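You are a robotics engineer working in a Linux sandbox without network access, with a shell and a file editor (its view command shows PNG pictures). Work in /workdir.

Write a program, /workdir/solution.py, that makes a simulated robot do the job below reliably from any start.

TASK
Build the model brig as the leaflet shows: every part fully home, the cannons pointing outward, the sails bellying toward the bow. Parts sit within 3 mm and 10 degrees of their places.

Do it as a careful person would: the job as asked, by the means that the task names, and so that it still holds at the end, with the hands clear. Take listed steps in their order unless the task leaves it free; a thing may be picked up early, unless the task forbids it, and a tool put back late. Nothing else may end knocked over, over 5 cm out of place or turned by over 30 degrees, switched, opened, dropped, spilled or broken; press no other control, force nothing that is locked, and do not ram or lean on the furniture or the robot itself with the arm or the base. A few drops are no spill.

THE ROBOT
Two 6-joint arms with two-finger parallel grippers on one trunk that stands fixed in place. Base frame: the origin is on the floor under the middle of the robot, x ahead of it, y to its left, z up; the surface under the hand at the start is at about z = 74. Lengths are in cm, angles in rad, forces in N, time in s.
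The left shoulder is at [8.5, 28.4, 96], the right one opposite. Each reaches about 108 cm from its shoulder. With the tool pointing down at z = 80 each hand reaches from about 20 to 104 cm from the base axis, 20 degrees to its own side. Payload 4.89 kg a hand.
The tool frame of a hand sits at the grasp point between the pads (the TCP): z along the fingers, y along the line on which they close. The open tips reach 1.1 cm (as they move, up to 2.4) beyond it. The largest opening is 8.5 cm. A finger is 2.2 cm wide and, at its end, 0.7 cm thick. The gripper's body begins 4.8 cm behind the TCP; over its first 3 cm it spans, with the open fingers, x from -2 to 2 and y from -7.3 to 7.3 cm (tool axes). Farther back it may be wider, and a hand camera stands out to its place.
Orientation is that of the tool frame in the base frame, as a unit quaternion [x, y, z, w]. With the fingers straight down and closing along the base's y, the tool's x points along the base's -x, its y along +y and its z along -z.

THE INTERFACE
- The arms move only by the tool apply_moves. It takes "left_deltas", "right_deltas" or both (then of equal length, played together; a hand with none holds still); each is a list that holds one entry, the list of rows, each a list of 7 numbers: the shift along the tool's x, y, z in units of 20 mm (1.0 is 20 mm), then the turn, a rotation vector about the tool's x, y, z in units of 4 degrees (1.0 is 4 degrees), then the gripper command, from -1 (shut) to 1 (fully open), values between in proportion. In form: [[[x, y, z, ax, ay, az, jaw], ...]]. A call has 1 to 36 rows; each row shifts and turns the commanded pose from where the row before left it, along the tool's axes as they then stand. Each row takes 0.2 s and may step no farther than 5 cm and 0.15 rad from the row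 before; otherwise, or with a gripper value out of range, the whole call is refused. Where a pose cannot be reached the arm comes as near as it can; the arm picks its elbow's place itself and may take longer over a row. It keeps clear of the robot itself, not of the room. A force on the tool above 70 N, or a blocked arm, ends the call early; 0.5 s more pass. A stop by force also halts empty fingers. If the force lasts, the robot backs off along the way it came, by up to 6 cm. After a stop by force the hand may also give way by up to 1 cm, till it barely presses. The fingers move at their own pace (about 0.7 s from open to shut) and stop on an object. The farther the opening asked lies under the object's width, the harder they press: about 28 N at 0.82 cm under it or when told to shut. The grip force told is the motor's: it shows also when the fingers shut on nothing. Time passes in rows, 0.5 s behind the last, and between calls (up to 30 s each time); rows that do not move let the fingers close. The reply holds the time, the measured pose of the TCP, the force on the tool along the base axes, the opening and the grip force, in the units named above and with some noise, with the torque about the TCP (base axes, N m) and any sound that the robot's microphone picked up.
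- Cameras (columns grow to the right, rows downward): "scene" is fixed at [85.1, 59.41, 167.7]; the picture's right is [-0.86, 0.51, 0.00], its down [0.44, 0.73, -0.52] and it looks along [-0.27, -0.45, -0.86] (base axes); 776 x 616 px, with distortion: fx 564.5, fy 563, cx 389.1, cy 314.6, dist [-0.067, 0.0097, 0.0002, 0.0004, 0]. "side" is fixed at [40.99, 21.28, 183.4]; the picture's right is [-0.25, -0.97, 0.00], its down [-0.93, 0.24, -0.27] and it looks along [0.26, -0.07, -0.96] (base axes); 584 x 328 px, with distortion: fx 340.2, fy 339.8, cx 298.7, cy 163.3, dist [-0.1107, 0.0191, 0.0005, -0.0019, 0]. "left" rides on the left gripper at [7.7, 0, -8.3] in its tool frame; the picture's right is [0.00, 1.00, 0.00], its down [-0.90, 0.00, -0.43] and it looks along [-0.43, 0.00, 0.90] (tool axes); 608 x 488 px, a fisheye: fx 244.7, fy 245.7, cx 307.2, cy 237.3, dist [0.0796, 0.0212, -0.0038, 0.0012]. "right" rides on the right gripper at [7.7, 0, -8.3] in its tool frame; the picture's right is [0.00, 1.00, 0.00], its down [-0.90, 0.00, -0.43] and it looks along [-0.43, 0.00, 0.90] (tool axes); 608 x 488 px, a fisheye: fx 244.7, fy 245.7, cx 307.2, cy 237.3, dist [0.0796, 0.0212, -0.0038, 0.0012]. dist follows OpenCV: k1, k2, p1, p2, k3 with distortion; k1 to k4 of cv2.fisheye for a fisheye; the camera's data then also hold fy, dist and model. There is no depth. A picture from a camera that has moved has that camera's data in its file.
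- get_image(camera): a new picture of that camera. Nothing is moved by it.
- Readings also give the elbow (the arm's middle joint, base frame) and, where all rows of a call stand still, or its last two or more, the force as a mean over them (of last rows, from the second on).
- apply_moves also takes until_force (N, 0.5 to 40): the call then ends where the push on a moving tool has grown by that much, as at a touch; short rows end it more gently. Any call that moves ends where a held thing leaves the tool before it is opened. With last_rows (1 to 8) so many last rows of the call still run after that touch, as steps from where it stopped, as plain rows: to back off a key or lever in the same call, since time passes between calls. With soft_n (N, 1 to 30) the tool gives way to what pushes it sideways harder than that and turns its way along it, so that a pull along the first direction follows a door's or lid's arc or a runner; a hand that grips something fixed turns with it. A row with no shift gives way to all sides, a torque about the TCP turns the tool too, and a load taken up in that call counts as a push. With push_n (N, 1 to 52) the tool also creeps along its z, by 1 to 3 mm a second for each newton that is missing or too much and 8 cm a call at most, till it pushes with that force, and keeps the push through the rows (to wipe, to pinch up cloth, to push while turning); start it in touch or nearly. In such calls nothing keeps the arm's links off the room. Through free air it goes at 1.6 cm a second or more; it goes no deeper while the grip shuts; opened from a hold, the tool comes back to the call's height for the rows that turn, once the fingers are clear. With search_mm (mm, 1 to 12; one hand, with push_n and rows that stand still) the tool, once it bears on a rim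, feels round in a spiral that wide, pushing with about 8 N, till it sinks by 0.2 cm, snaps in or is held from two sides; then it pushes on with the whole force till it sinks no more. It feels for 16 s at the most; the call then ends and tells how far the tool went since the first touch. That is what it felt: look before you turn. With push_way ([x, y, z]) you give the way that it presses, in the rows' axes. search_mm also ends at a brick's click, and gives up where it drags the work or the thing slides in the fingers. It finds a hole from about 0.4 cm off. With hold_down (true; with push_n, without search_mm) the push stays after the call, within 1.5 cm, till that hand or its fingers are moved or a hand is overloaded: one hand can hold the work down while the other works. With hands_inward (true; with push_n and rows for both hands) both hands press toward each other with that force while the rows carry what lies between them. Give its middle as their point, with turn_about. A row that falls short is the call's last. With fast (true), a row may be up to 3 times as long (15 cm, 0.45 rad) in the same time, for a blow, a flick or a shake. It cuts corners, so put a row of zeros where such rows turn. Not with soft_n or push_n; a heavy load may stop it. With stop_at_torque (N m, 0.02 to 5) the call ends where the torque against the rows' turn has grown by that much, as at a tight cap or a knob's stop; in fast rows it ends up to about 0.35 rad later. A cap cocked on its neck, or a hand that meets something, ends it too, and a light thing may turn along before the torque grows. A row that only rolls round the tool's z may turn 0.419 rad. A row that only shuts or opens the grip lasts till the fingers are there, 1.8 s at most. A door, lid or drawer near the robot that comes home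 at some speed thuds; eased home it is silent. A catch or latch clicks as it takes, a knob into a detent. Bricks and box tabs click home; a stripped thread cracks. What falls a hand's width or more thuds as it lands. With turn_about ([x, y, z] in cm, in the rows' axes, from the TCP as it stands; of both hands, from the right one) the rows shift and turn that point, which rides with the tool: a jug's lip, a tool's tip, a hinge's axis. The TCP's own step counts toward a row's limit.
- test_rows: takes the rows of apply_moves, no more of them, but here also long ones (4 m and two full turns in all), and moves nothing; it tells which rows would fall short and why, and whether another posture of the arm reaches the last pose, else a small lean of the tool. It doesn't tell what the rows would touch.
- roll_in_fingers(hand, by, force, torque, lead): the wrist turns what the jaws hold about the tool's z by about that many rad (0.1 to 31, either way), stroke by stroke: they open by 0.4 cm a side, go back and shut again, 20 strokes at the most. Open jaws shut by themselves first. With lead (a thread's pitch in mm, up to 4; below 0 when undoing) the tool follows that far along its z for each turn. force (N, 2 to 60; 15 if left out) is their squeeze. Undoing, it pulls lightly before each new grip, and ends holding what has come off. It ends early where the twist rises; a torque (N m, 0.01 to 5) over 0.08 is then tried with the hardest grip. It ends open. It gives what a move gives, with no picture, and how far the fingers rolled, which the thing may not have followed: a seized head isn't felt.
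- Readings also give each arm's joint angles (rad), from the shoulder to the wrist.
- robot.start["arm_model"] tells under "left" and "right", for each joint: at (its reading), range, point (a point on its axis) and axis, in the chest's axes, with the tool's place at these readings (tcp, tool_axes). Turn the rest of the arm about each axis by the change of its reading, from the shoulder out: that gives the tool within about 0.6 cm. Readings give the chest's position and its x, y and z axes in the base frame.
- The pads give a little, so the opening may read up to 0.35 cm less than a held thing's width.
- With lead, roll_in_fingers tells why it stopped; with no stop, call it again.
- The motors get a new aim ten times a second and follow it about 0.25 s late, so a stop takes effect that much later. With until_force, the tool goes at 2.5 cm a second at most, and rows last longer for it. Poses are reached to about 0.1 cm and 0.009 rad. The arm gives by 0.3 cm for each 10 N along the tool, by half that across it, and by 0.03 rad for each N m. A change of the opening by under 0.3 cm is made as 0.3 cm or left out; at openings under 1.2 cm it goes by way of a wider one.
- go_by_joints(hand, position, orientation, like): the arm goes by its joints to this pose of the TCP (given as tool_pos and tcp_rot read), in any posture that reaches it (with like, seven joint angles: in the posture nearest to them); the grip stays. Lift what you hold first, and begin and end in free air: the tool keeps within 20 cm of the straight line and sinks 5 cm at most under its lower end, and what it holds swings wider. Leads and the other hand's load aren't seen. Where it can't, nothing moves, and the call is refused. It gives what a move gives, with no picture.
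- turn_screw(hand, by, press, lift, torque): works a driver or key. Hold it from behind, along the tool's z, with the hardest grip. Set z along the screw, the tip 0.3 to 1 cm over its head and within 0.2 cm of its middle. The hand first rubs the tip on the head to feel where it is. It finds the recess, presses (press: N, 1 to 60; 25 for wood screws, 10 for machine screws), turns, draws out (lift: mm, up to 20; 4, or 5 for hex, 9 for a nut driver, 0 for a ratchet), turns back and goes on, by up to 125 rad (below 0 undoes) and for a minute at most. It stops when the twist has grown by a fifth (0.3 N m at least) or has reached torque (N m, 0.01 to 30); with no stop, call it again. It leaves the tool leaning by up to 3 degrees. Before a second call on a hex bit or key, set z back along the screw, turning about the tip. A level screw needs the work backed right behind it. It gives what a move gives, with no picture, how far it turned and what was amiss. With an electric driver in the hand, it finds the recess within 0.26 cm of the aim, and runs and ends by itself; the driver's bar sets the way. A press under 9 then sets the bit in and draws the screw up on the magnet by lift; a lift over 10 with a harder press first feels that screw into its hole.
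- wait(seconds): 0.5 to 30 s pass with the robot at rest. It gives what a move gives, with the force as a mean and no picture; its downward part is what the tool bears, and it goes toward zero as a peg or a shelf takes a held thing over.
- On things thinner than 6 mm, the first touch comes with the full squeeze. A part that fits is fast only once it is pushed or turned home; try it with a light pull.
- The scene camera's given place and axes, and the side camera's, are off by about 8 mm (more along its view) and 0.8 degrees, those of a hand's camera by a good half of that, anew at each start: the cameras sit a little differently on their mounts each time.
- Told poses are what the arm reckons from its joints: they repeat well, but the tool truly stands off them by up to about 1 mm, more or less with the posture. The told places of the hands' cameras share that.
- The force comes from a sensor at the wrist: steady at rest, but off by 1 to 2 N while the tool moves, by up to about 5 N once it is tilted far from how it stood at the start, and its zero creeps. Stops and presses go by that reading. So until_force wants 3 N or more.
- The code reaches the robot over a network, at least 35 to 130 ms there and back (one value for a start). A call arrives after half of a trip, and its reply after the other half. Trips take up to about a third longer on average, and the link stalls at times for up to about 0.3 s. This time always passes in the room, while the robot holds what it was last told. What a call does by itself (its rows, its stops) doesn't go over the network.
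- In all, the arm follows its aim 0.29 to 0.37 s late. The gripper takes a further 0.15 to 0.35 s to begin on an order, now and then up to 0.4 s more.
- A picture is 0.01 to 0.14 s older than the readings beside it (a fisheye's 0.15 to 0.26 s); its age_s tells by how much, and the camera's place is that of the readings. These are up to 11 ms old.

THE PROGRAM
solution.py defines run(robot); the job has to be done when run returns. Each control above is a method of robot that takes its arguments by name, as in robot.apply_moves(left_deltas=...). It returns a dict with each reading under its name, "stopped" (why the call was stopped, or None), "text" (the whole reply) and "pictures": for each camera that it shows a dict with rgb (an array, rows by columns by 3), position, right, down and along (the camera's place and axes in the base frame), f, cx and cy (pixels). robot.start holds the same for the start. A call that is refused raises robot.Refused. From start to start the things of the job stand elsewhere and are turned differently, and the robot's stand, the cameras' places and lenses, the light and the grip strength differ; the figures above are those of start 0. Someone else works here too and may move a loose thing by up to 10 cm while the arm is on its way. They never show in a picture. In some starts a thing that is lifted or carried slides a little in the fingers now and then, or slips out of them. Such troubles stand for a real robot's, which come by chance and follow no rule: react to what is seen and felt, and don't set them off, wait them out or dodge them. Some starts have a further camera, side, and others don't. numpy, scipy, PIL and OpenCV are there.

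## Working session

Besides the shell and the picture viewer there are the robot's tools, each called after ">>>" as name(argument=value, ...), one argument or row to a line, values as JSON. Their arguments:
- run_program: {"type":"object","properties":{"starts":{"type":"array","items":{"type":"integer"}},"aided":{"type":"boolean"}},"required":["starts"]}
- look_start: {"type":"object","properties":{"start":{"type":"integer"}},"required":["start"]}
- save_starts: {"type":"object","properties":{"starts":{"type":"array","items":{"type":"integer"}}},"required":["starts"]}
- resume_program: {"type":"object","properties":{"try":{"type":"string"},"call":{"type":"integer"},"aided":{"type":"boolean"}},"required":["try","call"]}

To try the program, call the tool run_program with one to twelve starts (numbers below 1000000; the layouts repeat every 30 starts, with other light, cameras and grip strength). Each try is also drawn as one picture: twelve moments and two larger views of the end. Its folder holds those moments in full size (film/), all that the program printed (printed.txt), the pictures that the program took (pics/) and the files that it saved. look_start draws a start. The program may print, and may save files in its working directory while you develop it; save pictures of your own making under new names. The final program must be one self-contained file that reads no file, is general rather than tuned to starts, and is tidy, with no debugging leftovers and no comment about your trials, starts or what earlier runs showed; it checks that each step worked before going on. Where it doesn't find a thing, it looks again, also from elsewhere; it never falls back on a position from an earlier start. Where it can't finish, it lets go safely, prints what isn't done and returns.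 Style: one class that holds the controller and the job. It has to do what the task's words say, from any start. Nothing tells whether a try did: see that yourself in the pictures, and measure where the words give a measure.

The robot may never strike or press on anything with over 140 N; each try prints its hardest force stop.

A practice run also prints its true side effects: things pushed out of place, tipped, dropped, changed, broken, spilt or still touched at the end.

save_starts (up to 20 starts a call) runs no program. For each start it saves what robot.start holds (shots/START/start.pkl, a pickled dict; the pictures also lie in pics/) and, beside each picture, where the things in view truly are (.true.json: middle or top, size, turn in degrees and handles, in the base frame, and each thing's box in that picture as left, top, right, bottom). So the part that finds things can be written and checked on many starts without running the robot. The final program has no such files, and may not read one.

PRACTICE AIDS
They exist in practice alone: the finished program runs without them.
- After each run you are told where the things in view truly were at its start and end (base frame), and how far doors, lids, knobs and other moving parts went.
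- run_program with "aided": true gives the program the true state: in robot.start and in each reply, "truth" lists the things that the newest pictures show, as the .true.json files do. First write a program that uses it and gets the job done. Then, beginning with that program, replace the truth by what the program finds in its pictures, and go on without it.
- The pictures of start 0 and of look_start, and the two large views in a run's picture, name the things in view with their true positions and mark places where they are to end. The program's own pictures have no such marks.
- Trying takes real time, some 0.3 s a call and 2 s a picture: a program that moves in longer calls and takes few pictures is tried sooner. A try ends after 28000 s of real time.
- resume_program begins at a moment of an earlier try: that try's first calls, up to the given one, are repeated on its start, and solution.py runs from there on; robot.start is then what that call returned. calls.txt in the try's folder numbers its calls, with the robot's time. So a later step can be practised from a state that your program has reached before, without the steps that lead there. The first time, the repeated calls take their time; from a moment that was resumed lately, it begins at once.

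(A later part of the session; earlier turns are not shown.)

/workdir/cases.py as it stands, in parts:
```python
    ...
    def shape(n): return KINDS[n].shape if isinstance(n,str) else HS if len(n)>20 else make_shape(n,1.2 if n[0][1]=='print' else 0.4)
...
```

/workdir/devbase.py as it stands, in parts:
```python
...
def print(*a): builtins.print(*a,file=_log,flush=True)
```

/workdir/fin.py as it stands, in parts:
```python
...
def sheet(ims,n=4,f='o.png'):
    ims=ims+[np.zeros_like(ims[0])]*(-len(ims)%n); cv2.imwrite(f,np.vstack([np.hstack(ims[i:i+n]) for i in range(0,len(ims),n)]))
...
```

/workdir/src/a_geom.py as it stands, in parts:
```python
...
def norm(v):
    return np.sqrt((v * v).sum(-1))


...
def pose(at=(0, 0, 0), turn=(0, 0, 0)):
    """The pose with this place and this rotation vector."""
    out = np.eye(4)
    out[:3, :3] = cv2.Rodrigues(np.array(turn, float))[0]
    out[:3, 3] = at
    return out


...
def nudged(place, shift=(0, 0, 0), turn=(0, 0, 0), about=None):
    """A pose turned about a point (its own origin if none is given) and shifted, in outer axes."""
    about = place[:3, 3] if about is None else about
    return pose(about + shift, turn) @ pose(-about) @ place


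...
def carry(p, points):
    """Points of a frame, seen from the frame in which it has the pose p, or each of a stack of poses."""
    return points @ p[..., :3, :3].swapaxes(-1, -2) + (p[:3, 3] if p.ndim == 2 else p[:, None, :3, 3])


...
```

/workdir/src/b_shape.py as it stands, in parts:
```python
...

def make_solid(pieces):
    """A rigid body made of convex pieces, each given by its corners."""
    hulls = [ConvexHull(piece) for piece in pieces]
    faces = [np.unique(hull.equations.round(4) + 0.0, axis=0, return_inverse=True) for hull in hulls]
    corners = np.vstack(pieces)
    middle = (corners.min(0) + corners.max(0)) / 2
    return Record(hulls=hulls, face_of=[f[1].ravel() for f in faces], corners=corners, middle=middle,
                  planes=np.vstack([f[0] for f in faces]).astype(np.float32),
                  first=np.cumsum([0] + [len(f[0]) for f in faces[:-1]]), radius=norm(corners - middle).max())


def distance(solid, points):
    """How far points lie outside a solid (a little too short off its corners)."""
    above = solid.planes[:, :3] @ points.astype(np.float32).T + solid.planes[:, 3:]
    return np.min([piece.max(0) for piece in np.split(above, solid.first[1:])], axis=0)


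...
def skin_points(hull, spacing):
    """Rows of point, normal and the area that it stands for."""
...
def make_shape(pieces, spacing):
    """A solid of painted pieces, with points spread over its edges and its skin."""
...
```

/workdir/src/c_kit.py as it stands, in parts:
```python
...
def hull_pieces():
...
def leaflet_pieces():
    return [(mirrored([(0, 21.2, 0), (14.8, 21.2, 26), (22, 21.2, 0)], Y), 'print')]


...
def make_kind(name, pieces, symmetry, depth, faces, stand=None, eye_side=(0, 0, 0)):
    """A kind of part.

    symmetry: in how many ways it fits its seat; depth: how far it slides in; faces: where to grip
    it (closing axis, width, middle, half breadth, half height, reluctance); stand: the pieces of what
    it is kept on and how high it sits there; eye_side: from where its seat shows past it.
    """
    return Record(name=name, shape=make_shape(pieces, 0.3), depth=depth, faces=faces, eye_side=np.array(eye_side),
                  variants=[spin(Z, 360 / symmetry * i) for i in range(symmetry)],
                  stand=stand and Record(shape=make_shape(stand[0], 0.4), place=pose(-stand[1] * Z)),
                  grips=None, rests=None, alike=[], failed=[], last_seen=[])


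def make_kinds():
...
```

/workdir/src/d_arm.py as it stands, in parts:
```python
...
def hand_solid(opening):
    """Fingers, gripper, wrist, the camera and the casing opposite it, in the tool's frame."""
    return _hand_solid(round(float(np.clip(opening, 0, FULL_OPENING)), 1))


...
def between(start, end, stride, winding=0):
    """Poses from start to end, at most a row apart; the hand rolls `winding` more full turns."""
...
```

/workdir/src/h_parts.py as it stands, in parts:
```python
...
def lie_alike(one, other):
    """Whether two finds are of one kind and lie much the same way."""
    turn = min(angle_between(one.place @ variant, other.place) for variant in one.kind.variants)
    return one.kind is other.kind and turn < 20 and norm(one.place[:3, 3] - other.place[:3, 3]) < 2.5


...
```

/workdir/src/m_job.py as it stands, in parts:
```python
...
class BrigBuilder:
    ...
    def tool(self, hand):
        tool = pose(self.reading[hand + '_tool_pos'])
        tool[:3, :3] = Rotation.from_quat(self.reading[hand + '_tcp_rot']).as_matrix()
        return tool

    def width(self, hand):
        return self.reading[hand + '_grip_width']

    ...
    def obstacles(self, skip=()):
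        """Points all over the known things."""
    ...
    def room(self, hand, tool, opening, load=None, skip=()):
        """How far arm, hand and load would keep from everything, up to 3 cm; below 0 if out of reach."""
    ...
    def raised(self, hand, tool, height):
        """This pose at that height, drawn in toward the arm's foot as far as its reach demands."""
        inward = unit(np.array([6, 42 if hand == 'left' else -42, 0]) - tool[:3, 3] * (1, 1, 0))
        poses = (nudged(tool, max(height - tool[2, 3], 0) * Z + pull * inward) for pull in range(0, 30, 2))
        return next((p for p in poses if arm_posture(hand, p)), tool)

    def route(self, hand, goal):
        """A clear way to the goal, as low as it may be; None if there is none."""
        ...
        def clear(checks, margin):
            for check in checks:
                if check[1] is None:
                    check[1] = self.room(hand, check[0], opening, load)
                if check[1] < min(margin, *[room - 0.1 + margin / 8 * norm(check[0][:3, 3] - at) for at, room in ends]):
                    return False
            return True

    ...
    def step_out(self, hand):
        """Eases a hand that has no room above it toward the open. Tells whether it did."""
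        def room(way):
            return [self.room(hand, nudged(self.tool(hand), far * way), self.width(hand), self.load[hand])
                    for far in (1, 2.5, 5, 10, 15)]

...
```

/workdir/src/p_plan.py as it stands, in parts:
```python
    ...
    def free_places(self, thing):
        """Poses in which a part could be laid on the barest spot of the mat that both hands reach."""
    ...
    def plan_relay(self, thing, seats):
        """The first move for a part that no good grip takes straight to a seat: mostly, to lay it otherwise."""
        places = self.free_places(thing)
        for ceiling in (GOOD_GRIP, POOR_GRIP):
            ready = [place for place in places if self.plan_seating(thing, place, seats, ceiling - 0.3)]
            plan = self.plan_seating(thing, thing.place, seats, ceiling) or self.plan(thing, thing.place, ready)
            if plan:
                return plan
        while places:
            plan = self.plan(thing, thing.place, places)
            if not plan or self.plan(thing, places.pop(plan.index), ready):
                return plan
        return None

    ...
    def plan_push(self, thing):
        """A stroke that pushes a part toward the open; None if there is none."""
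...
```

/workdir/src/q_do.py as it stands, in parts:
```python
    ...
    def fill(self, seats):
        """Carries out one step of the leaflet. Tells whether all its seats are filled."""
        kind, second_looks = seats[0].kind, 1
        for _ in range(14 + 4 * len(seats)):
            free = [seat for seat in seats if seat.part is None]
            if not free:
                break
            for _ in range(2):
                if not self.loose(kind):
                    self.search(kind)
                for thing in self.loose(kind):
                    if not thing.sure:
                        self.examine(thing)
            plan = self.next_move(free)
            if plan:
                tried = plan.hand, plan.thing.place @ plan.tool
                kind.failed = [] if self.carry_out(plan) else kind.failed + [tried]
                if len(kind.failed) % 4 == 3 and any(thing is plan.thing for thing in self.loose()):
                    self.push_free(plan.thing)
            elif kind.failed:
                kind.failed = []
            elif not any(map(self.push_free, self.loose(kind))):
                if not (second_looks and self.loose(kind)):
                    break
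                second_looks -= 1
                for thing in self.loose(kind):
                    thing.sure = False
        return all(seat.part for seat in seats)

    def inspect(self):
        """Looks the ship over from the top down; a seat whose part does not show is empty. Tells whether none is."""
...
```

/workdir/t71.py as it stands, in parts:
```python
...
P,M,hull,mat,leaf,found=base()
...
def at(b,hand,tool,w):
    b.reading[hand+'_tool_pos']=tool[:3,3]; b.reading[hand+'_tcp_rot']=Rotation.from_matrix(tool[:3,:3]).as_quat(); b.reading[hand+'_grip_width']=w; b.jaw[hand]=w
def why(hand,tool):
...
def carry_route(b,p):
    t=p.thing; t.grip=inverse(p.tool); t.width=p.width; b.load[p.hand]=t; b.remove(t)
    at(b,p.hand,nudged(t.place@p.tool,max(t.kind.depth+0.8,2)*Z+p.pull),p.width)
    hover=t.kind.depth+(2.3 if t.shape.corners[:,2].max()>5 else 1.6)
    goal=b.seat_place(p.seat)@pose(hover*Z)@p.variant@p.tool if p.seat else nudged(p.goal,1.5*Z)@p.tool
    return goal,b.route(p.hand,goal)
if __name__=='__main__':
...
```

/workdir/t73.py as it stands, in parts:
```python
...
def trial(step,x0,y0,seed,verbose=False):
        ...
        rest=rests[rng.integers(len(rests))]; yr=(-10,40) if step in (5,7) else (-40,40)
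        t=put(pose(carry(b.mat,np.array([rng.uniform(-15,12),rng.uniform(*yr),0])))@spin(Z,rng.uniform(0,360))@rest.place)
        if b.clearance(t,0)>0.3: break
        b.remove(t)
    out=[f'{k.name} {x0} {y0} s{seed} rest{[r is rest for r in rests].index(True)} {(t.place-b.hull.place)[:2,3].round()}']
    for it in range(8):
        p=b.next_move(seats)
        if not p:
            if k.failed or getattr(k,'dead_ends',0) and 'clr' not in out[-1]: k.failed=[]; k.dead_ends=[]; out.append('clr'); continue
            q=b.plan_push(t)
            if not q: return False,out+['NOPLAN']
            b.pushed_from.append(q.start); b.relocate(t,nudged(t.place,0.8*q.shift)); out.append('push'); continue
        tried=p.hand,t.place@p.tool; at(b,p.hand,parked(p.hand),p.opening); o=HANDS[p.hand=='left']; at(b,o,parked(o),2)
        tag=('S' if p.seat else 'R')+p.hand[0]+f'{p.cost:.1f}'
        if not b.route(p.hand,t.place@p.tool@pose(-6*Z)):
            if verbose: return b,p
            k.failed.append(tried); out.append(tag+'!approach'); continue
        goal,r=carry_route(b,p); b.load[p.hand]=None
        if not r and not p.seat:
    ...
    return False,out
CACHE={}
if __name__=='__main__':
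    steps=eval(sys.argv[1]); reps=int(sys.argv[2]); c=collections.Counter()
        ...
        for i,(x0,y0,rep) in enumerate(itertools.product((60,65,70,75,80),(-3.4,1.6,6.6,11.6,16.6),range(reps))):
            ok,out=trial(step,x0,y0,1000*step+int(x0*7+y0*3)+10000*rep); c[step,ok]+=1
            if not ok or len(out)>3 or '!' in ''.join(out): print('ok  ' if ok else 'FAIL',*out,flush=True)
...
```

```bash
cd /workdir && sed -n 74,141p src/b_shape.py; grep -n "\.planes\|\.first\|face_of" src/*.py
```

```text
def edge_points(hull, face_of, planes, spacing):
    """Rows of point, way along the edge, its two faces and whether it is a sharp one."""
    rows = []
    for i, j in zip(*np.nonzero(face_of[:, None] < face_of[hull.neighbors])):
        f, g = face_of[i], face_of[hull.neighbors[i, j]]
        a, b = hull.points[np.delete(hull.simplices[i], j)]
        count = max(1, round(norm(b - a) / spacing))
        rest = [*unit(b - a), f, g, planes[f, :3] @ planes[g, :3] < 0.8]
        rows += [[*(a + (k + 0.5) / count * (b - a)), *rest] for k in range(count)]
    return np.array(rows)


def skin_points(hull, spacing):
    """Rows of point, normal and the area that it stands for."""
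    a, b, c = hull.points[hull.simplices].transpose(1, 0, 2)
    area = norm(np.cross(b - a, c - a)) / 2
    k = np.arange(max(6, round(area.sum() / spacing ** 2)))
    i = np.searchsorted(np.cumsum(area), (k + 0.5) / len(k) * area.sum())
    u, v = np.sqrt((k * 0.7549 + 0.5) % 1)[:, None], ((k * 0.5698 + 0.5) % 1)[:, None]
    at = a[i] + u * (b[i] - a[i] + v * (c[i] - b[i]))
    return np.c_[at, hull.equations[i, :3], np.full(len(k), area.sum() / len(k))]


def make_shape(pieces, spacing):
    """A solid of painted pieces, with points spread over its edges and its skin."""
    shape = make_solid([corners for corners, _ in pieces])
    edges, skin = [], []
    for hull, face_of, first, (_, paint) in zip(shape.hulls, shape.face_of, shape.first, pieces):
        edges.append(edge_points(hull, face_of + first, shape.planes, min(spacing, 0.5) / 2))
        rows = skin_points(hull, spacing)
        skin.append(np.c_[rows, np.full(len(rows), list(PAINTS).index(paint))])
    edges, skin = np.vstack(edges), np.vstack(skin)
    edges = edges[distance(shape, edges[:, :3]) > -0.02]
    skin = skin[distance(shape, skin[:, :3] + 0.01 * skin[:, 3:6]) > 0]
    cloud = np.vstack([edges[edges[:, 8] > 0, :3], skin[:, :3], shape.corners])
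    shape.cloud = cloud[np.unique(np.round(cloud / spacing), axis=0, return_index=True)[1]]
    shared = KDTree(edges[:, :3]).query(edges[:, :3], 2)[0][:, 1] < 1e-6
    edges = edges[~shared]
    shape.edge_at, shape.edge_way = edges[:, :3], edges[:, 3:6]
    shape.edge_faces, shape.edge_sharp = edges[:, 6:8].astype(int), edges[:, 8] > 0
    shape.skin_at, shape.skin_way = skin[:, :3], skin[:, 3:6]
    shape.skin_area, shape.skin_paint = skin[:, 6], skin[:, 7].astype(int)
    shape.pieces, shape.shown = pieces, None
    return shape


def outline(shape, eye):
    """The edge points that show from the eye, and the ways along them."""
    front = (shape.planes[:, :3] @ eye + shape.planes[:, 3] > 0)[shape.edge_faces]
    i = np.flatnonzero((front[:, 0] != front[:, 1]) | (front[:, 0] & shape.edge_sharp))
    i = i[~hides(shape, shape.edge_at[i], eye)]
    return shape.edge_at[i], shape.edge_way[i]


ROUND = np.array([[np.sqrt(1 - z * z) * np.cos(2.4 * k), np.sqrt(1 - z * z) * np.sin(2.4 * k), z]
                  for k, z in enumerate(np.linspace(-0.993, 0.993, 140))], np.float32)


def shown_areas(shape, ways, pick):
    """How much of the picked skin points' areas shows to eyes far out along these ways."""
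    if shape.shown is None:
        shape.shown = np.float32(np.maximum(ROUND @ shape.skin_way.T, 0) * shape.skin_area)
        for way, areas in zip(ROUND, shape.shown):
            i = np.flatnonzero(areas)
            areas[i] *= ~hides(shape, shape.skin_at[i], shape.middle + 40 * way)
    return shape.shown[:, pick][(ways @ ROUND.T).argmax(-1)]


src/b_shape.py:48:    return Record(hulls=hulls, face_of=[f[1].ravel() for f in faces], corners=corners, middle=middle,
src/b_shape.py:55:    above = solid.planes[:, :3] @ points.astype(np.float32).T + solid.planes[:, 3:]
src/b_shape.py:56:    return np.min([piece.max(0) for piece in np.split(above, solid.first[1:])], axis=0)
src/b_shape.py:64:        offset = solid.planes[:, 3] - np.float32(grown)
src/b_shape.py:65:        a = points[near].astype(np.float32) @ solid.planes[:, :3].T + offset
src/b_shape.py:66:        b = solid.planes[:, :3] @ eye.astype(np.float32) + offset
src/b_shape.py:68:        enters = np.maximum.reduceat(np.where(a > 0, np.where(b > 0, 2, t), 0), solid.first, axis=1)
src/b_shape.py:69:        leaves = np.minimum.reduceat(np.where((a <= 0) & (b > 0), t, 1), solid.first, axis=1)
src/b_shape.py:74:def edge_points(hull, face_of, planes, spacing):
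src/b_shape.py:77:    for i, j in zip(*np.nonzero(face_of[:, None] < face_of[hull.neighbors])):
src/b_shape.py:78:        f, g = face_of[i], face_of[hull.neighbors[i, j]]
src/b_shape.py:101:    for hull, face_of, first, (_, paint) in zip(shape.hulls, shape.face_of, shape.first, pieces):
src/b_shape.py:102:        edges.append(edge_points(hull, face_of + first, shape.planes, min(spacing, 0.5) / 2))
src/b_shape.py:122:    front = (shape.planes[:, :3] @ eye + shape.planes[:, 3] > 0)[shape.edge_faces]
```

```bash
cd /workdir && cat > t76.py <<'E'
from lib import *
K=make_kinds(); S={n:k.shape for n,k in K.items()}; S['hull']=make_shape(hull_pieces(),0.5); S['leaflet']=make_shape(leaflet_pieces(),1.2); S['hand']=hand_solid(2)
rng=np.random.default_rng(0)
for n,s in S.items():
    cloud=np.vstack([skin_points(h,0.12 if n not in('leaflet',) else 0.3)[:,:3] for h in s.hulls]+[s.corners])
    P=rng.uniform(s.corners.min(0)-3,s.corners.max(0)+3,(200000,3)); d=distance(s,P); m=(d>0.1)&(d<1); t=KDTree(cloud).query(P[m])[0]
    print(f'{n:12} planes {len(s.planes)} true/model 50% {np.median(t/d[m]):.2f} 99% {np.percentile(t/d[m],99):.2f} min {(t/d[m]).min():.2f}', n!='hand' and (len(s.cloud),len(s.edge_at),len(s.skin_at)))
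E
python3 t76.py; python3 - <<'E'
s=open('src/b_shape.py').read()
s=s.replace('''def make_solid(pieces):''','''def bevelled(planes, corners):
    """A piece's faces, and more planes that cut off the space beyond its knife edges."""
    ways = np.array([X, Y, Z, -X, -Y, -Z])
    ways = ways[(planes[:, :3] @ ways.T).max(0) < 0.8]
    return np.vstack([planes, np.c_[ways, -(corners @ ways.T).max(0)]])


def make_solid(pieces):''')
old=s[s.index("    corners = np.vstack(pieces)\n"):s.index("def distance")]
new='''    planes = [bevelled(face[0], piece) for face, piece in zip(faces, pieces)]
    corners = np.vstack(pieces)
    middle = (corners.min(0) + corners.max(0)) / 2
    return Record(hulls=hulls, face_of=[face[1].ravel() for face in faces], corners=corners, middle=middle,
                  planes=np.float32(np.vstack(planes)), first=np.cumsum([0, *map(len, planes[:-1])]),
                  radius=norm(corners - middle).max())


'''
open('src/b_shape.py','w').write(s.replace(old,new))
E
echo; python3 t76.py
```

```text
cannon       planes 68 true/model 50% 1.06 99% 1.53 min 1.00 (281, 612, 329)
boat         planes 100 true/model 50% 1.05 99% 1.47 min 1.00 (504, 846, 569)
deck house   planes 46 true/model 50% 1.03 99% 1.48 min 1.00 (950, 974, 1123)
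helm         planes 46 true/model 50% 1.10 99% 1.56 min 1.00 (322, 492, 422)
mast         planes 100 true/model 50% 1.05 99% 1.49 min 1.00 (525, 1172, 594)
topmast      planes 68 true/model 50% 1.06 99% 1.53 min 1.00 (522, 1016, 614)
pennant      planes 22 true/model 50% 1.10 99% 1.55 min 1.00 (153, 362, 228)
wide sail    planes 124 true/model 50% 2.16 99% 10.54 min 1.00 (1125, 2211, 1723)
narrow sail  planes 124 true/model 50% 2.15 99% 10.00 min 1.00 (821, 1743, 1234)
hull         planes 322 true/model 50% 1.02 99% 2.96 min 1.00 (5475, 6058, 7741)
leaflet      planes 5 true/model 50% 1.04 99% 2.25 min 1.00 (2207, 1142, 2720)
hand         planes 97 true/model 50% 1.01 99% 1.87 min 1.00 False

cannon       planes 68 true/model 50% 1.06 99% 1.53 min 1.00 (281, 612, 329)
boat         planes 100 true/model 50% 1.05 99% 1.47 min 1.00 (504, 846, 569)
deck house   planes 46 true/model 50% 1.03 99% 1.48 min 1.00 (950, 974, 1123)
helm         planes 46 true/model 50% 1.10 99% 1.56 min 1.00 (322, 492, 422)
mast         planes 100 true/model 50% 1.05 99% 1.49 min 1.00 (525, 1172, 594)
topmast      planes 68 true/model 50% 1.06 99% 1.53 min 1.00 (522, 1016, 614)
pennant      planes 22 true/model 50% 1.10 99% 1.55 min 1.00 (153, 362, 228)
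wide sail    planes 148 true/model 50% 1.03 99% 1.65 min 1.00 (1125, 2211, 1723)
narrow sail  planes 148 true/model 50% 1.04 99% 1.65 min 1.00 (821, 1743, 1234)
hull         planes 342 true/model 50% 1.01 99% 2.29 min 1.00 (5475, 6058, 7741)
leaflet      planes 6 true/model 50% 1.03 99% 2.03 min 1.00 (2207, 1142, 2720)
hand         planes 99 true/model 50% 1.01 99% 1.43 min 1.00 False
```

```bash
cd /workdir && python3 - <<'E'
from ed import *
import inspect; print(inspect.getsource(sub))
E
python3 - <<'E'
import os; os.chdir('/workdir')
def sub(f,a,b):
    s=open(f).read(); assert s.count(a)==1,(f,a,s.count(a)); open(f,'w').write(s.replace(a,b))
sub('src/c_kit.py',"failed=[], last_seen=[])","failed=[], dead_ends=[], last_seen=[])")
sub('src/p_plan.py','''        places = self.free_places(thing)
        for ceiling''','''        kind = thing.kind
        kind.dead_ends.append(Record(kind=kind, place=thing.place))
        places = [place for place in self.free_places(thing)
                  if not any(lie_alike(Record(kind=kind, place=place), other) for other in kind.dead_ends)]
        for ceiling''')
sub('src/q_do.py','''            elif kind.failed:
                kind.failed = []
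''','''            elif kind.failed:
                kind.failed, kind.dead_ends = [], []
''')
sub('t73.py',"if k.failed or getattr(k,'dead_ends',0) and 'clr' not in out[-1]:","if k.failed:")
sub('t71.py',"    return goal,b.route(p.hand,goal)","    b.move=lambda h,g,*a,**k: at(b,h,g,b.width(h)) or True\n    return goal,b.route(p.hand,goal) or b.step_out(p.hand) and b.route(p.hand,goal)")
E
(timeout 560 python3 t73.py "[5]" 3 > s5.txt 2>&1 & timeout 560 python3 t73.py "[7]" 3 > s7.txt 2>&1; wait); cat s5.txt s7.txt
```

```text
def sub(f,a,b):
    f='/workdir/'+f; s=open(f).read(); assert s.count(a)==1,(f,a,s.count(a)); open(f,'w').write(s.replace(a,b))

FAIL wide sail 60 11.6 s25454 rest0 [-19.  24.] NOPLAN
ok   wide sail 60 16.6 s15469 rest1 [-16.  -4.] push Rl2.9 Sr1.7
ok   wide sail 65 6.6 s5474 rest1 [-10.   8.] push Rl3.0 Sr2.5
FAIL wide sail 65 6.6 s15474 rest1 [-1. 30.] push NOPLAN
ok   wide sail 65 11.6 s5489 rest1 [-10.   0.] push push push Rl3.0 Sl2.4
ok   wide sail 65 16.6 s15504 rest1 [-9. -4.] push Rl3.0 Sl2.5
ok   wide sail 70 6.6 s5509 rest0 [-8. 29.] push Rl1.2 Sl3.6
ok   wide sail 70 16.6 s25539 rest1 [-15.  -5.] push Rl2.9 Sl2.4
ok   wide sail 75 -3.4 s5514 rest1 [-13.  -7.] push Rr2.9 Sr2.4
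ok   wide sail 75 -3.4 s25514 rest1 [-14.  -4.] push Rr3.0 Sr2.5
FAIL wide sail 75 1.6 s5529 rest1 [ 7. 24.] push push push push push push push push
FAIL wide sail 75 6.6 s25544 rest0 [-20.  32.] NOPLAN
ok   wide sail 80 6.6 s15579 rest1 [-9.  0.] push Rl2.9 Sl1.9
ok   wide sail 80 16.6 s15609 rest1 [-17.  15.] Rl1.4 Rl1.5 Rr1.5 Rl1.5 Rl1.5 Sl2.8
Counter({(5, True): 71, (5, False): 4}) 435.635426787
ok   narrow sail 60 16.6 s27469 rest0 [-3. 20.] push Rl1.4 Sl3.6
ok   narrow sail 65 16.6 s27504 rest0 [-13.  14.] Rl0.5 Rl0.4 Sl3.6
ok   narrow sail 70 1.6 s7494 rest0 [-19.  20.] Rr0.5 Rr0.4 Sl3.6
ok   narrow sail 70 11.6 s17524 rest0 [-15.  -3.] Rl0.5 Rr0.5 Sl3.6
FAIL narrow sail 75 -3.4 s27514 rest0 [-15.  16.] Rl0.5 Sl3.6!approach Sl4.2!approach Sl5.1!approach Sl5.4!approach Sl5.7!approach Sl6.9!approach Rl0.5
ok   narrow sail 75 1.6 s27529 rest0 [-12.  18.] Sl5.0!approach Sl5.6!approach Sl6.8!approach Rl0.6 Sl3.4
ok   narrow sail 75 6.6 s7544 rest1 [-12.   3.] push push push push Sr4.1
FAIL narrow sail 80 6.6 s7579 rest1 [ 4. 22.] push push push push push push push push
ok   narrow sail 80 16.6 s7609 rest1 [-2. 23.] push push push Sl4.3
Counter({(7, True): 73, (7, False): 2}) 365.257958496
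```

```bash
cd /workdir && cat > t77.py <<'E'
from t73 import *
for a in eval(sys.argv[1]):
    b,p=trial(*a,verbose=True); t=p.thing; s=b.tool(p.hand); goal=t.place@p.tool@pose(-6*Z); print('##',a,p.hand,bool(p.seat),p.tool[:3,2].round(2),p.pull)
    print(' goal',goal[:3,3].round(1),goal[:3,2].round(2),why(p.hand,goal),round(b.room(p.hand,goal,p.opening),2))
    print('  up',[(round(b.room(p.hand,nudged(goal,u*Z),p.opening),1)) for u in range(0,30,2)])
    print('  back',[(round(b.room(p.hand,goal@pose(-u*Z),p.opening),1)) for u in range(0,20,2)])
    for z in (106,):
      A,B=b.raised(p.hand,s,z),b.raised(p.hand,goal,z)
      for q in between(A,B,2)[::3]: print('   ',q[:3,3].round(),why(p.hand,q),round(b.room(p.hand,q,p.opening),1))
E
python3 t77.py "[(7,75,-3.4,27514),(7,75,1.6,27529)]" | sed 's/np.float[0-9]*(\([^)]*\))/\1/g'
```

```text
## (7, 75, -3.4, 27514) left True [ 0.87  0.   -0.5 ] [0. 0. 0.]
 goal [51.6 15.8 81.3] [ 0.59 -0.54 -0.59] True n 0.83 span 25.1 roll -2.60 out 0.71 wrist [37. 29. 96.] 3.0
  up [3.0, -1.0, -1.0, -1.0, -1.0, -1.0, -1.0, -1.0, 3.0, 3.0, 3.0, 3.0, 3.0, 3.0, 3.0]
  back [3.0, -1.0, -1.0, -1.0, -1.0, -1.0, -1.0, -1.0, -1.0, -1.0]
    [ 39.  60. 106.] True n 1.00 span 42.1 roll 0.14 out 1.00 wrist [ 38.  61. 130.] 3.0
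    [ 40.  55. 106.] True n 0.99 span 40.6 roll -0.13 out 1.00 wrist [ 38.  57. 130.] 3.0
    [ 42.  49. 106.] True n 0.97 span 38.9 roll -0.40 out 1.00 wrist [ 37.  53. 129.] 3.0
    [ 43.  44. 106.] True n 0.93 span 37.1 roll -0.71 out 1.00 wrist [ 37.  49. 129.] 3.0
    [ 45.  38. 106.] True n 0.89 span 35.0 roll -1.03 out 0.99 wrist [ 37.  46. 127.] 3.0
    [ 47.  32. 106.] True n 0.85 span 32.8 roll -1.40 out 0.97 wrist [ 37.  42. 126.] 3.0
    [ 48.  27. 106.] True n 0.83 span 30.8 roll -1.79 out 0.92 wrist [ 37.  38. 124.] 3.0
    [ 50.  21. 106.] True n 0.82 span 29.5 roll -2.20 out 0.83 wrist [ 37.  33. 122.] 3.0
    [ 52.  16. 106.] True n 0.83 span 29.6 roll -2.60 out 0.71 wrist [ 37.  29. 120.] 3.0
## (7, 75, 1.6, 27529) left True [ 0.87  0.   -0.5 ] [0. 0. 0.]
 goal [55.6 22.4 81.1] [ 0.74 -0.3  -0.6 ] True n 0.94 span 26.1 roll 0.30 out 0.64 wrist [38. 30. 96.] 3.0
  up [3.0, 3.0, 3.0, -1.0, -1.0, -1.0, 3.0, 3.0, 3.0, 3.0, 3.0, 3.0, 3.0, 3.0, 3.0]
  back [3.0, -1.0, -1.0, -1.0, -1.0, -1.0, -1.0, -1.0, -1.0, -1.0]
    [ 39.  60. 106.] True n 1.00 span 41.9 roll 0.25 out 1.00 wrist [ 38.  61. 130.] 3.0
    [ 41.  55. 106.] True n 0.99 span 39.8 roll 0.33 out 1.00 wrist [ 37.  56. 130.] 3.0
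    [ 44.  49. 106.] True n 0.97 span 37.6 roll 0.38 out 0.99 wrist [ 37.  52. 129.] 3.0
    [ 46.  44. 106.] True n 0.94 span 35.1 roll 0.39 out 0.97 wrist [ 37.  48. 128.] 3.0
    [ 48.  39. 106.] True n 0.92 span 32.7 roll 0.38 out 0.93 wrist [ 37.  43. 127.] 3.0
    [ 51.  33. 106.] True n 0.91 span 30.7 roll 0.34 out 0.86 wrist [ 37.  39. 125.] 3.0
    [ 53.  28. 106.] True n 0.92 span 29.6 roll 0.31 out 0.76 wrist [ 37.  34. 123.] 3.0
    [ 56.  22. 106.] True n 0.94 span 30.0 roll 0.30 out 0.64 wrist [ 38.  30. 121.] 3.0
```

```bash
cd /workdir && python3 - <<'E'
s=open('t73.py').read()
s=s.replace("            q=b.plan_push(t)\n","            q=b.plan_push(t); DRAW.append((b.obstacles([t]).copy(),carry(t.place,t.shape.cloud),q,b.hull.place))\n").replace("CACHE={}\n","CACHE={}; DRAW=[]\n").replace("ok,out=trial(","DRAW.clear(); ok,out=trial(")
open('t73.py','w').write(s)
E
cat > t78.py <<'E'
from t73 import *
ims=[]
for a in eval(sys.argv[1]):
    DRAW.clear(); print(trial(*a))
    for O,C,q,h in DRAW[:4]:
        im=np.zeros((400,400,3),np.uint8); c=DRAW[0][1].mean(0)
        px=lambda p:(int(200-(p[1]-c[1])*10),int(200-(p[0]-c[0])*10))
        for p in O: cv2.circle(im,px(p),0,(255,int(np.clip((p[2]-74)*25,0,255)),80),1)
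        for p in C: cv2.circle(im,px(p),0,(0,255,255),1)
        if q: cv2.arrowedLine(im,px(q.start),px(q.start+q.shift),(0,0,255),2)
        cv2.putText(im,str(a),(3,14),0,0.5,(255,255,255),1); ims.append(im)
sheet(ims,4)
E
python3 t78.py "[(5,60,11.6,25454),(5,75,6.6,25544),(5,65,6.6,15474),(5,75,1.6,5529),(7,80,6.6,7579)]"
```

```text
(False, ['wide sail 60 11.6 s25454 rest0 [-19.  24.]', 'NOPLAN'])
(False, ['wide sail 75 6.6 s25544 rest0 [-20.  32.]', 'NOPLAN'])
(False, ['wide sail 65 6.6 s15474 rest1 [-1. 30.]', 'push', 'NOPLAN'])
(False, ['wide sail 75 1.6 s5529 rest1 [ 7. 24.]', 'push', 'push', 'push', 'push', 'push', 'push', 'push', 'push'])
(False, ['narrow sail 80 6.6 s7579 rest1 [ 4. 22.]', 'push', 'push', 'push', 'push', 'push', 'push', 'push', 'push'])
```

View /workdir/o.png

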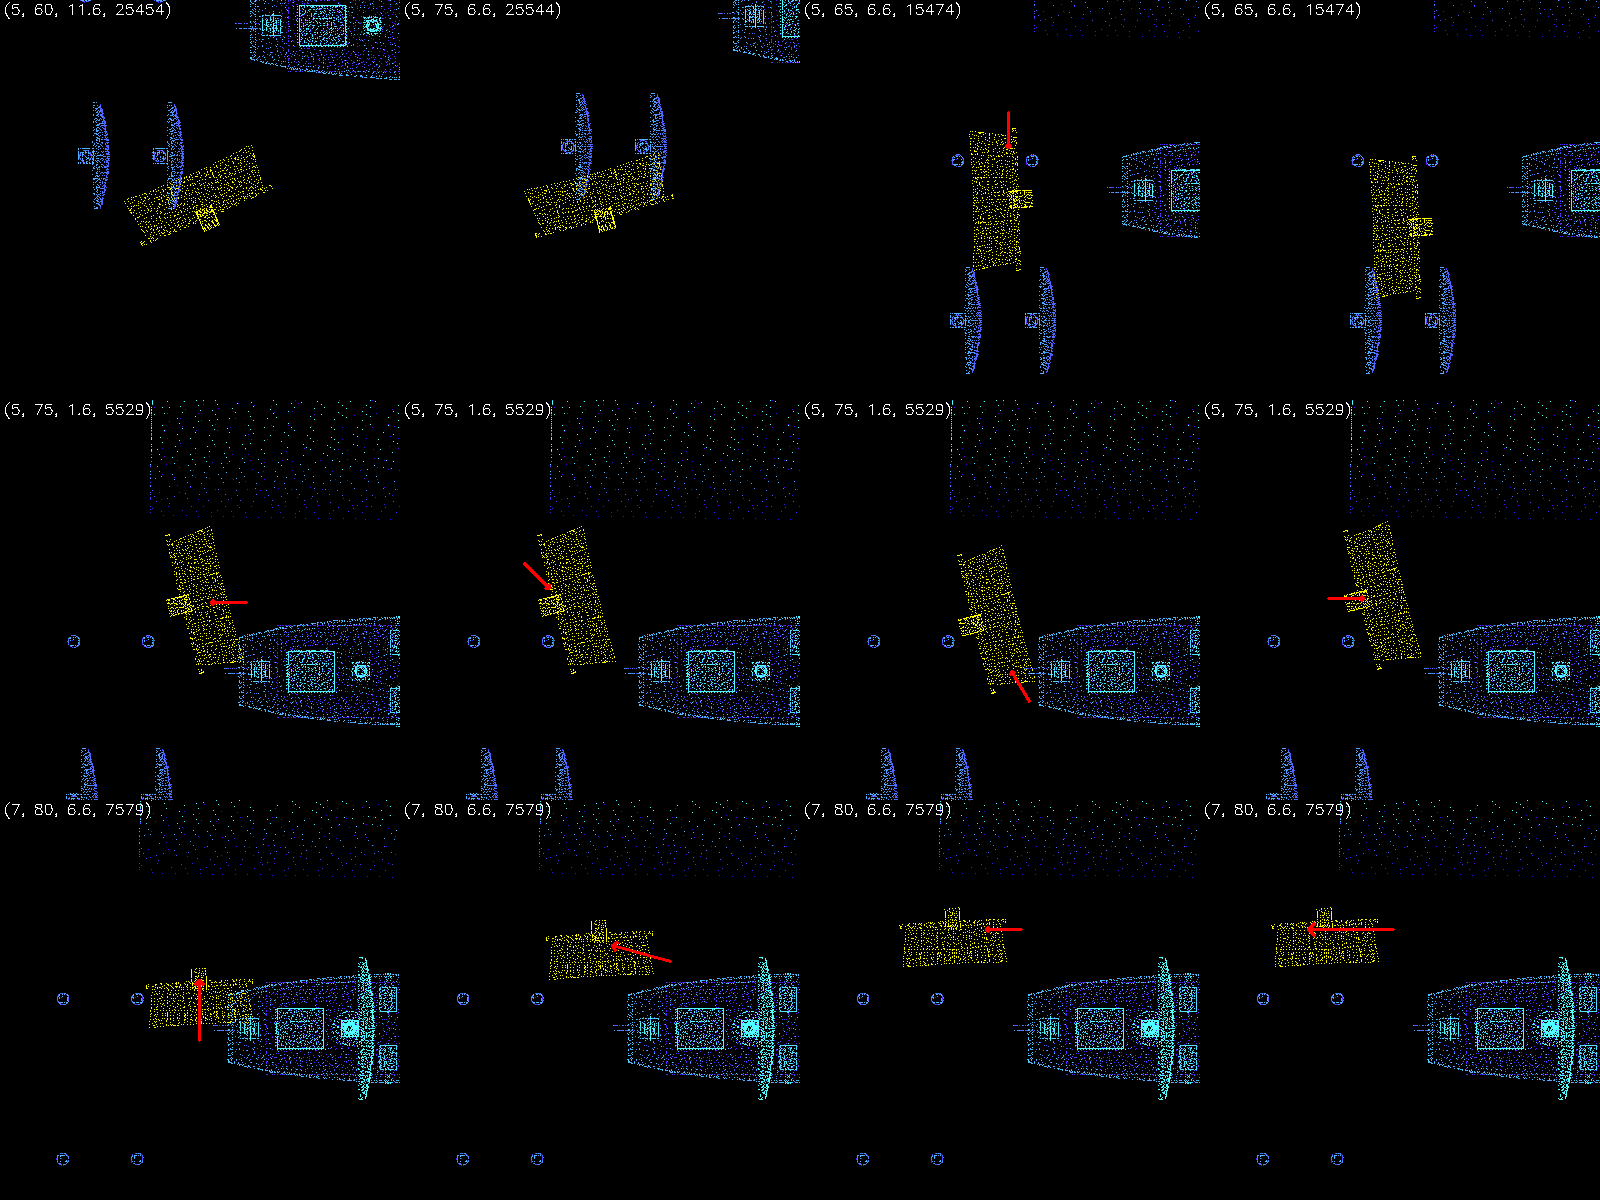

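```bash
cd /workdir; ls; ls old | tail -20; cat dev_head.py; cat final.sh; diff -r src old/src15
```

```text
__pycache__
c145.pkl
c177.pkl
cam.py
cases.py
col.npy
col1.py
col2.py
col3.py
deckfit.pkl
deckfit.py
deckfit2.py
det.sh
det_out.txt
dev_head.py
dev_tail.py
devbase.py
devlib.py
dims.py
drops.py
ed.py
endview.py
exp_tail.py
fin.py
final.sh
h1.txt
h1_old.txt
h2.txt
h2_old.txt
lastpics.py
lib.py
meas.py
meas2.py
mk.sh
mkres.py
mont.py
o.png
o1.png
old
pics
rect.py
runs
s5.txt
s7.txt
shots
sl.sh
solution.py
src
start0
sumlog.py
t1.py
t10.py
t11.py
t12.py
t13.py
t14.py
t15.py
t16.py
t17.py
t18.py
t19.py
t2.py
t20.py
t21.py
t22.py
t23.py
t24.py
t25.py
t26.py
t27.py
t28.py
t29.py
t3.py
t30.py
t31.py
t32.py
t33.py
t34.py
t35.py
t36.py
t37.py
t38.py
t39.py
t4.py
t40.py
t41.py
t42.py
t43.py
t44.py
t45.py
t46.py
t47.py
t48.py
t49.py
t5.py
t50.py
t51.py
t52.py
t53.py
t54.py
t55.py
t56.py
t57.py
t58.py
t59.py
t6.py
t60.py
t61.py
t62.py
t63.py
t64.py
t65.py
t66.py
t67.py
t68.py
t69.py
t7.py
t70.py
t71.py
t72.py
t73.py
t74.py
t75.py
t76.py
t77.py
t78.py
t8.py
t9.py
v
final1.py
final14.py
final15.py
src1
src10
src11
src12
src13
src14
src15
src2
src3
src4
src5
src6
src7
src8
src9
#!/bin/bash
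cd /workdir
{ cat src/[a-y]_*.py | grep -v 'self\.note('; printf '\n\ndef run(robot):\n    BrigBuilder(robot).build()\n'; } > solution.py
python3 -m py_compile solution.py; awk 'length>120{print FILENAME": "FNR": "length}' solution.py; wc solution.py
diff -r src/b_shape.py old/src15/b_shape.py
42,48d41
< def bevelled(planes, corners):
<     """A piece's faces, and more planes that cut off the space beyond its knife edges."""
<     ways = np.array([X, Y, Z, -X, -Y, -Z])
<     ways = ways[(planes[:, :3] @ ways.T).max(0) < 0.8]
<     return np.vstack([planes, np.c_[ways, -(corners @ ways.T).max(0)]])
< 
< 
53d45
<     planes = [bevelled(face[0], piece) for face, piece in zip(faces, pieces)]
56,58c48,50
<     return Record(hulls=hulls, face_of=[face[1].ravel() for face in faces], corners=corners, middle=middle,
<                   planes=np.float32(np.vstack(planes)), first=np.cumsum([0, *map(len, planes[:-1])]),
<                   radius=norm(corners - middle).max())
---
>     return Record(hulls=hulls, face_of=[f[1].ravel() for f in faces], corners=corners, middle=middle,
>                   planes=np.vstack([f[0] for f in faces]).astype(np.float32),
>                   first=np.cumsum([0] + [len(f[0]) for f in faces[:-1]]), radius=norm(corners - middle).max())
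diff -r src/c_kit.py old/src15/c_kit.py
100c100
<                   grips=None, rests=None, alike=[], failed=[], dead_ends=[], last_seen=[])
---
>                   grips=None, rests=None, alike=[], failed=[], last_seen=[])
diff -r src/p_plan.py old/src15/p_plan.py
113,116c113
<         kind = thing.kind
<         kind.dead_ends.append(Record(kind=kind, place=thing.place))
<         places = [place for place in self.free_places(thing)
<                   if not any(lie_alike(Record(kind=kind, place=place), other) for other in kind.dead_ends)]
---
>         places = self.free_places(thing)
diff -r src/q_do.py old/src15/q_do.py
271c271
<                 kind.failed, kind.dead_ends = [], []
---
>                 kind.failed = []
```

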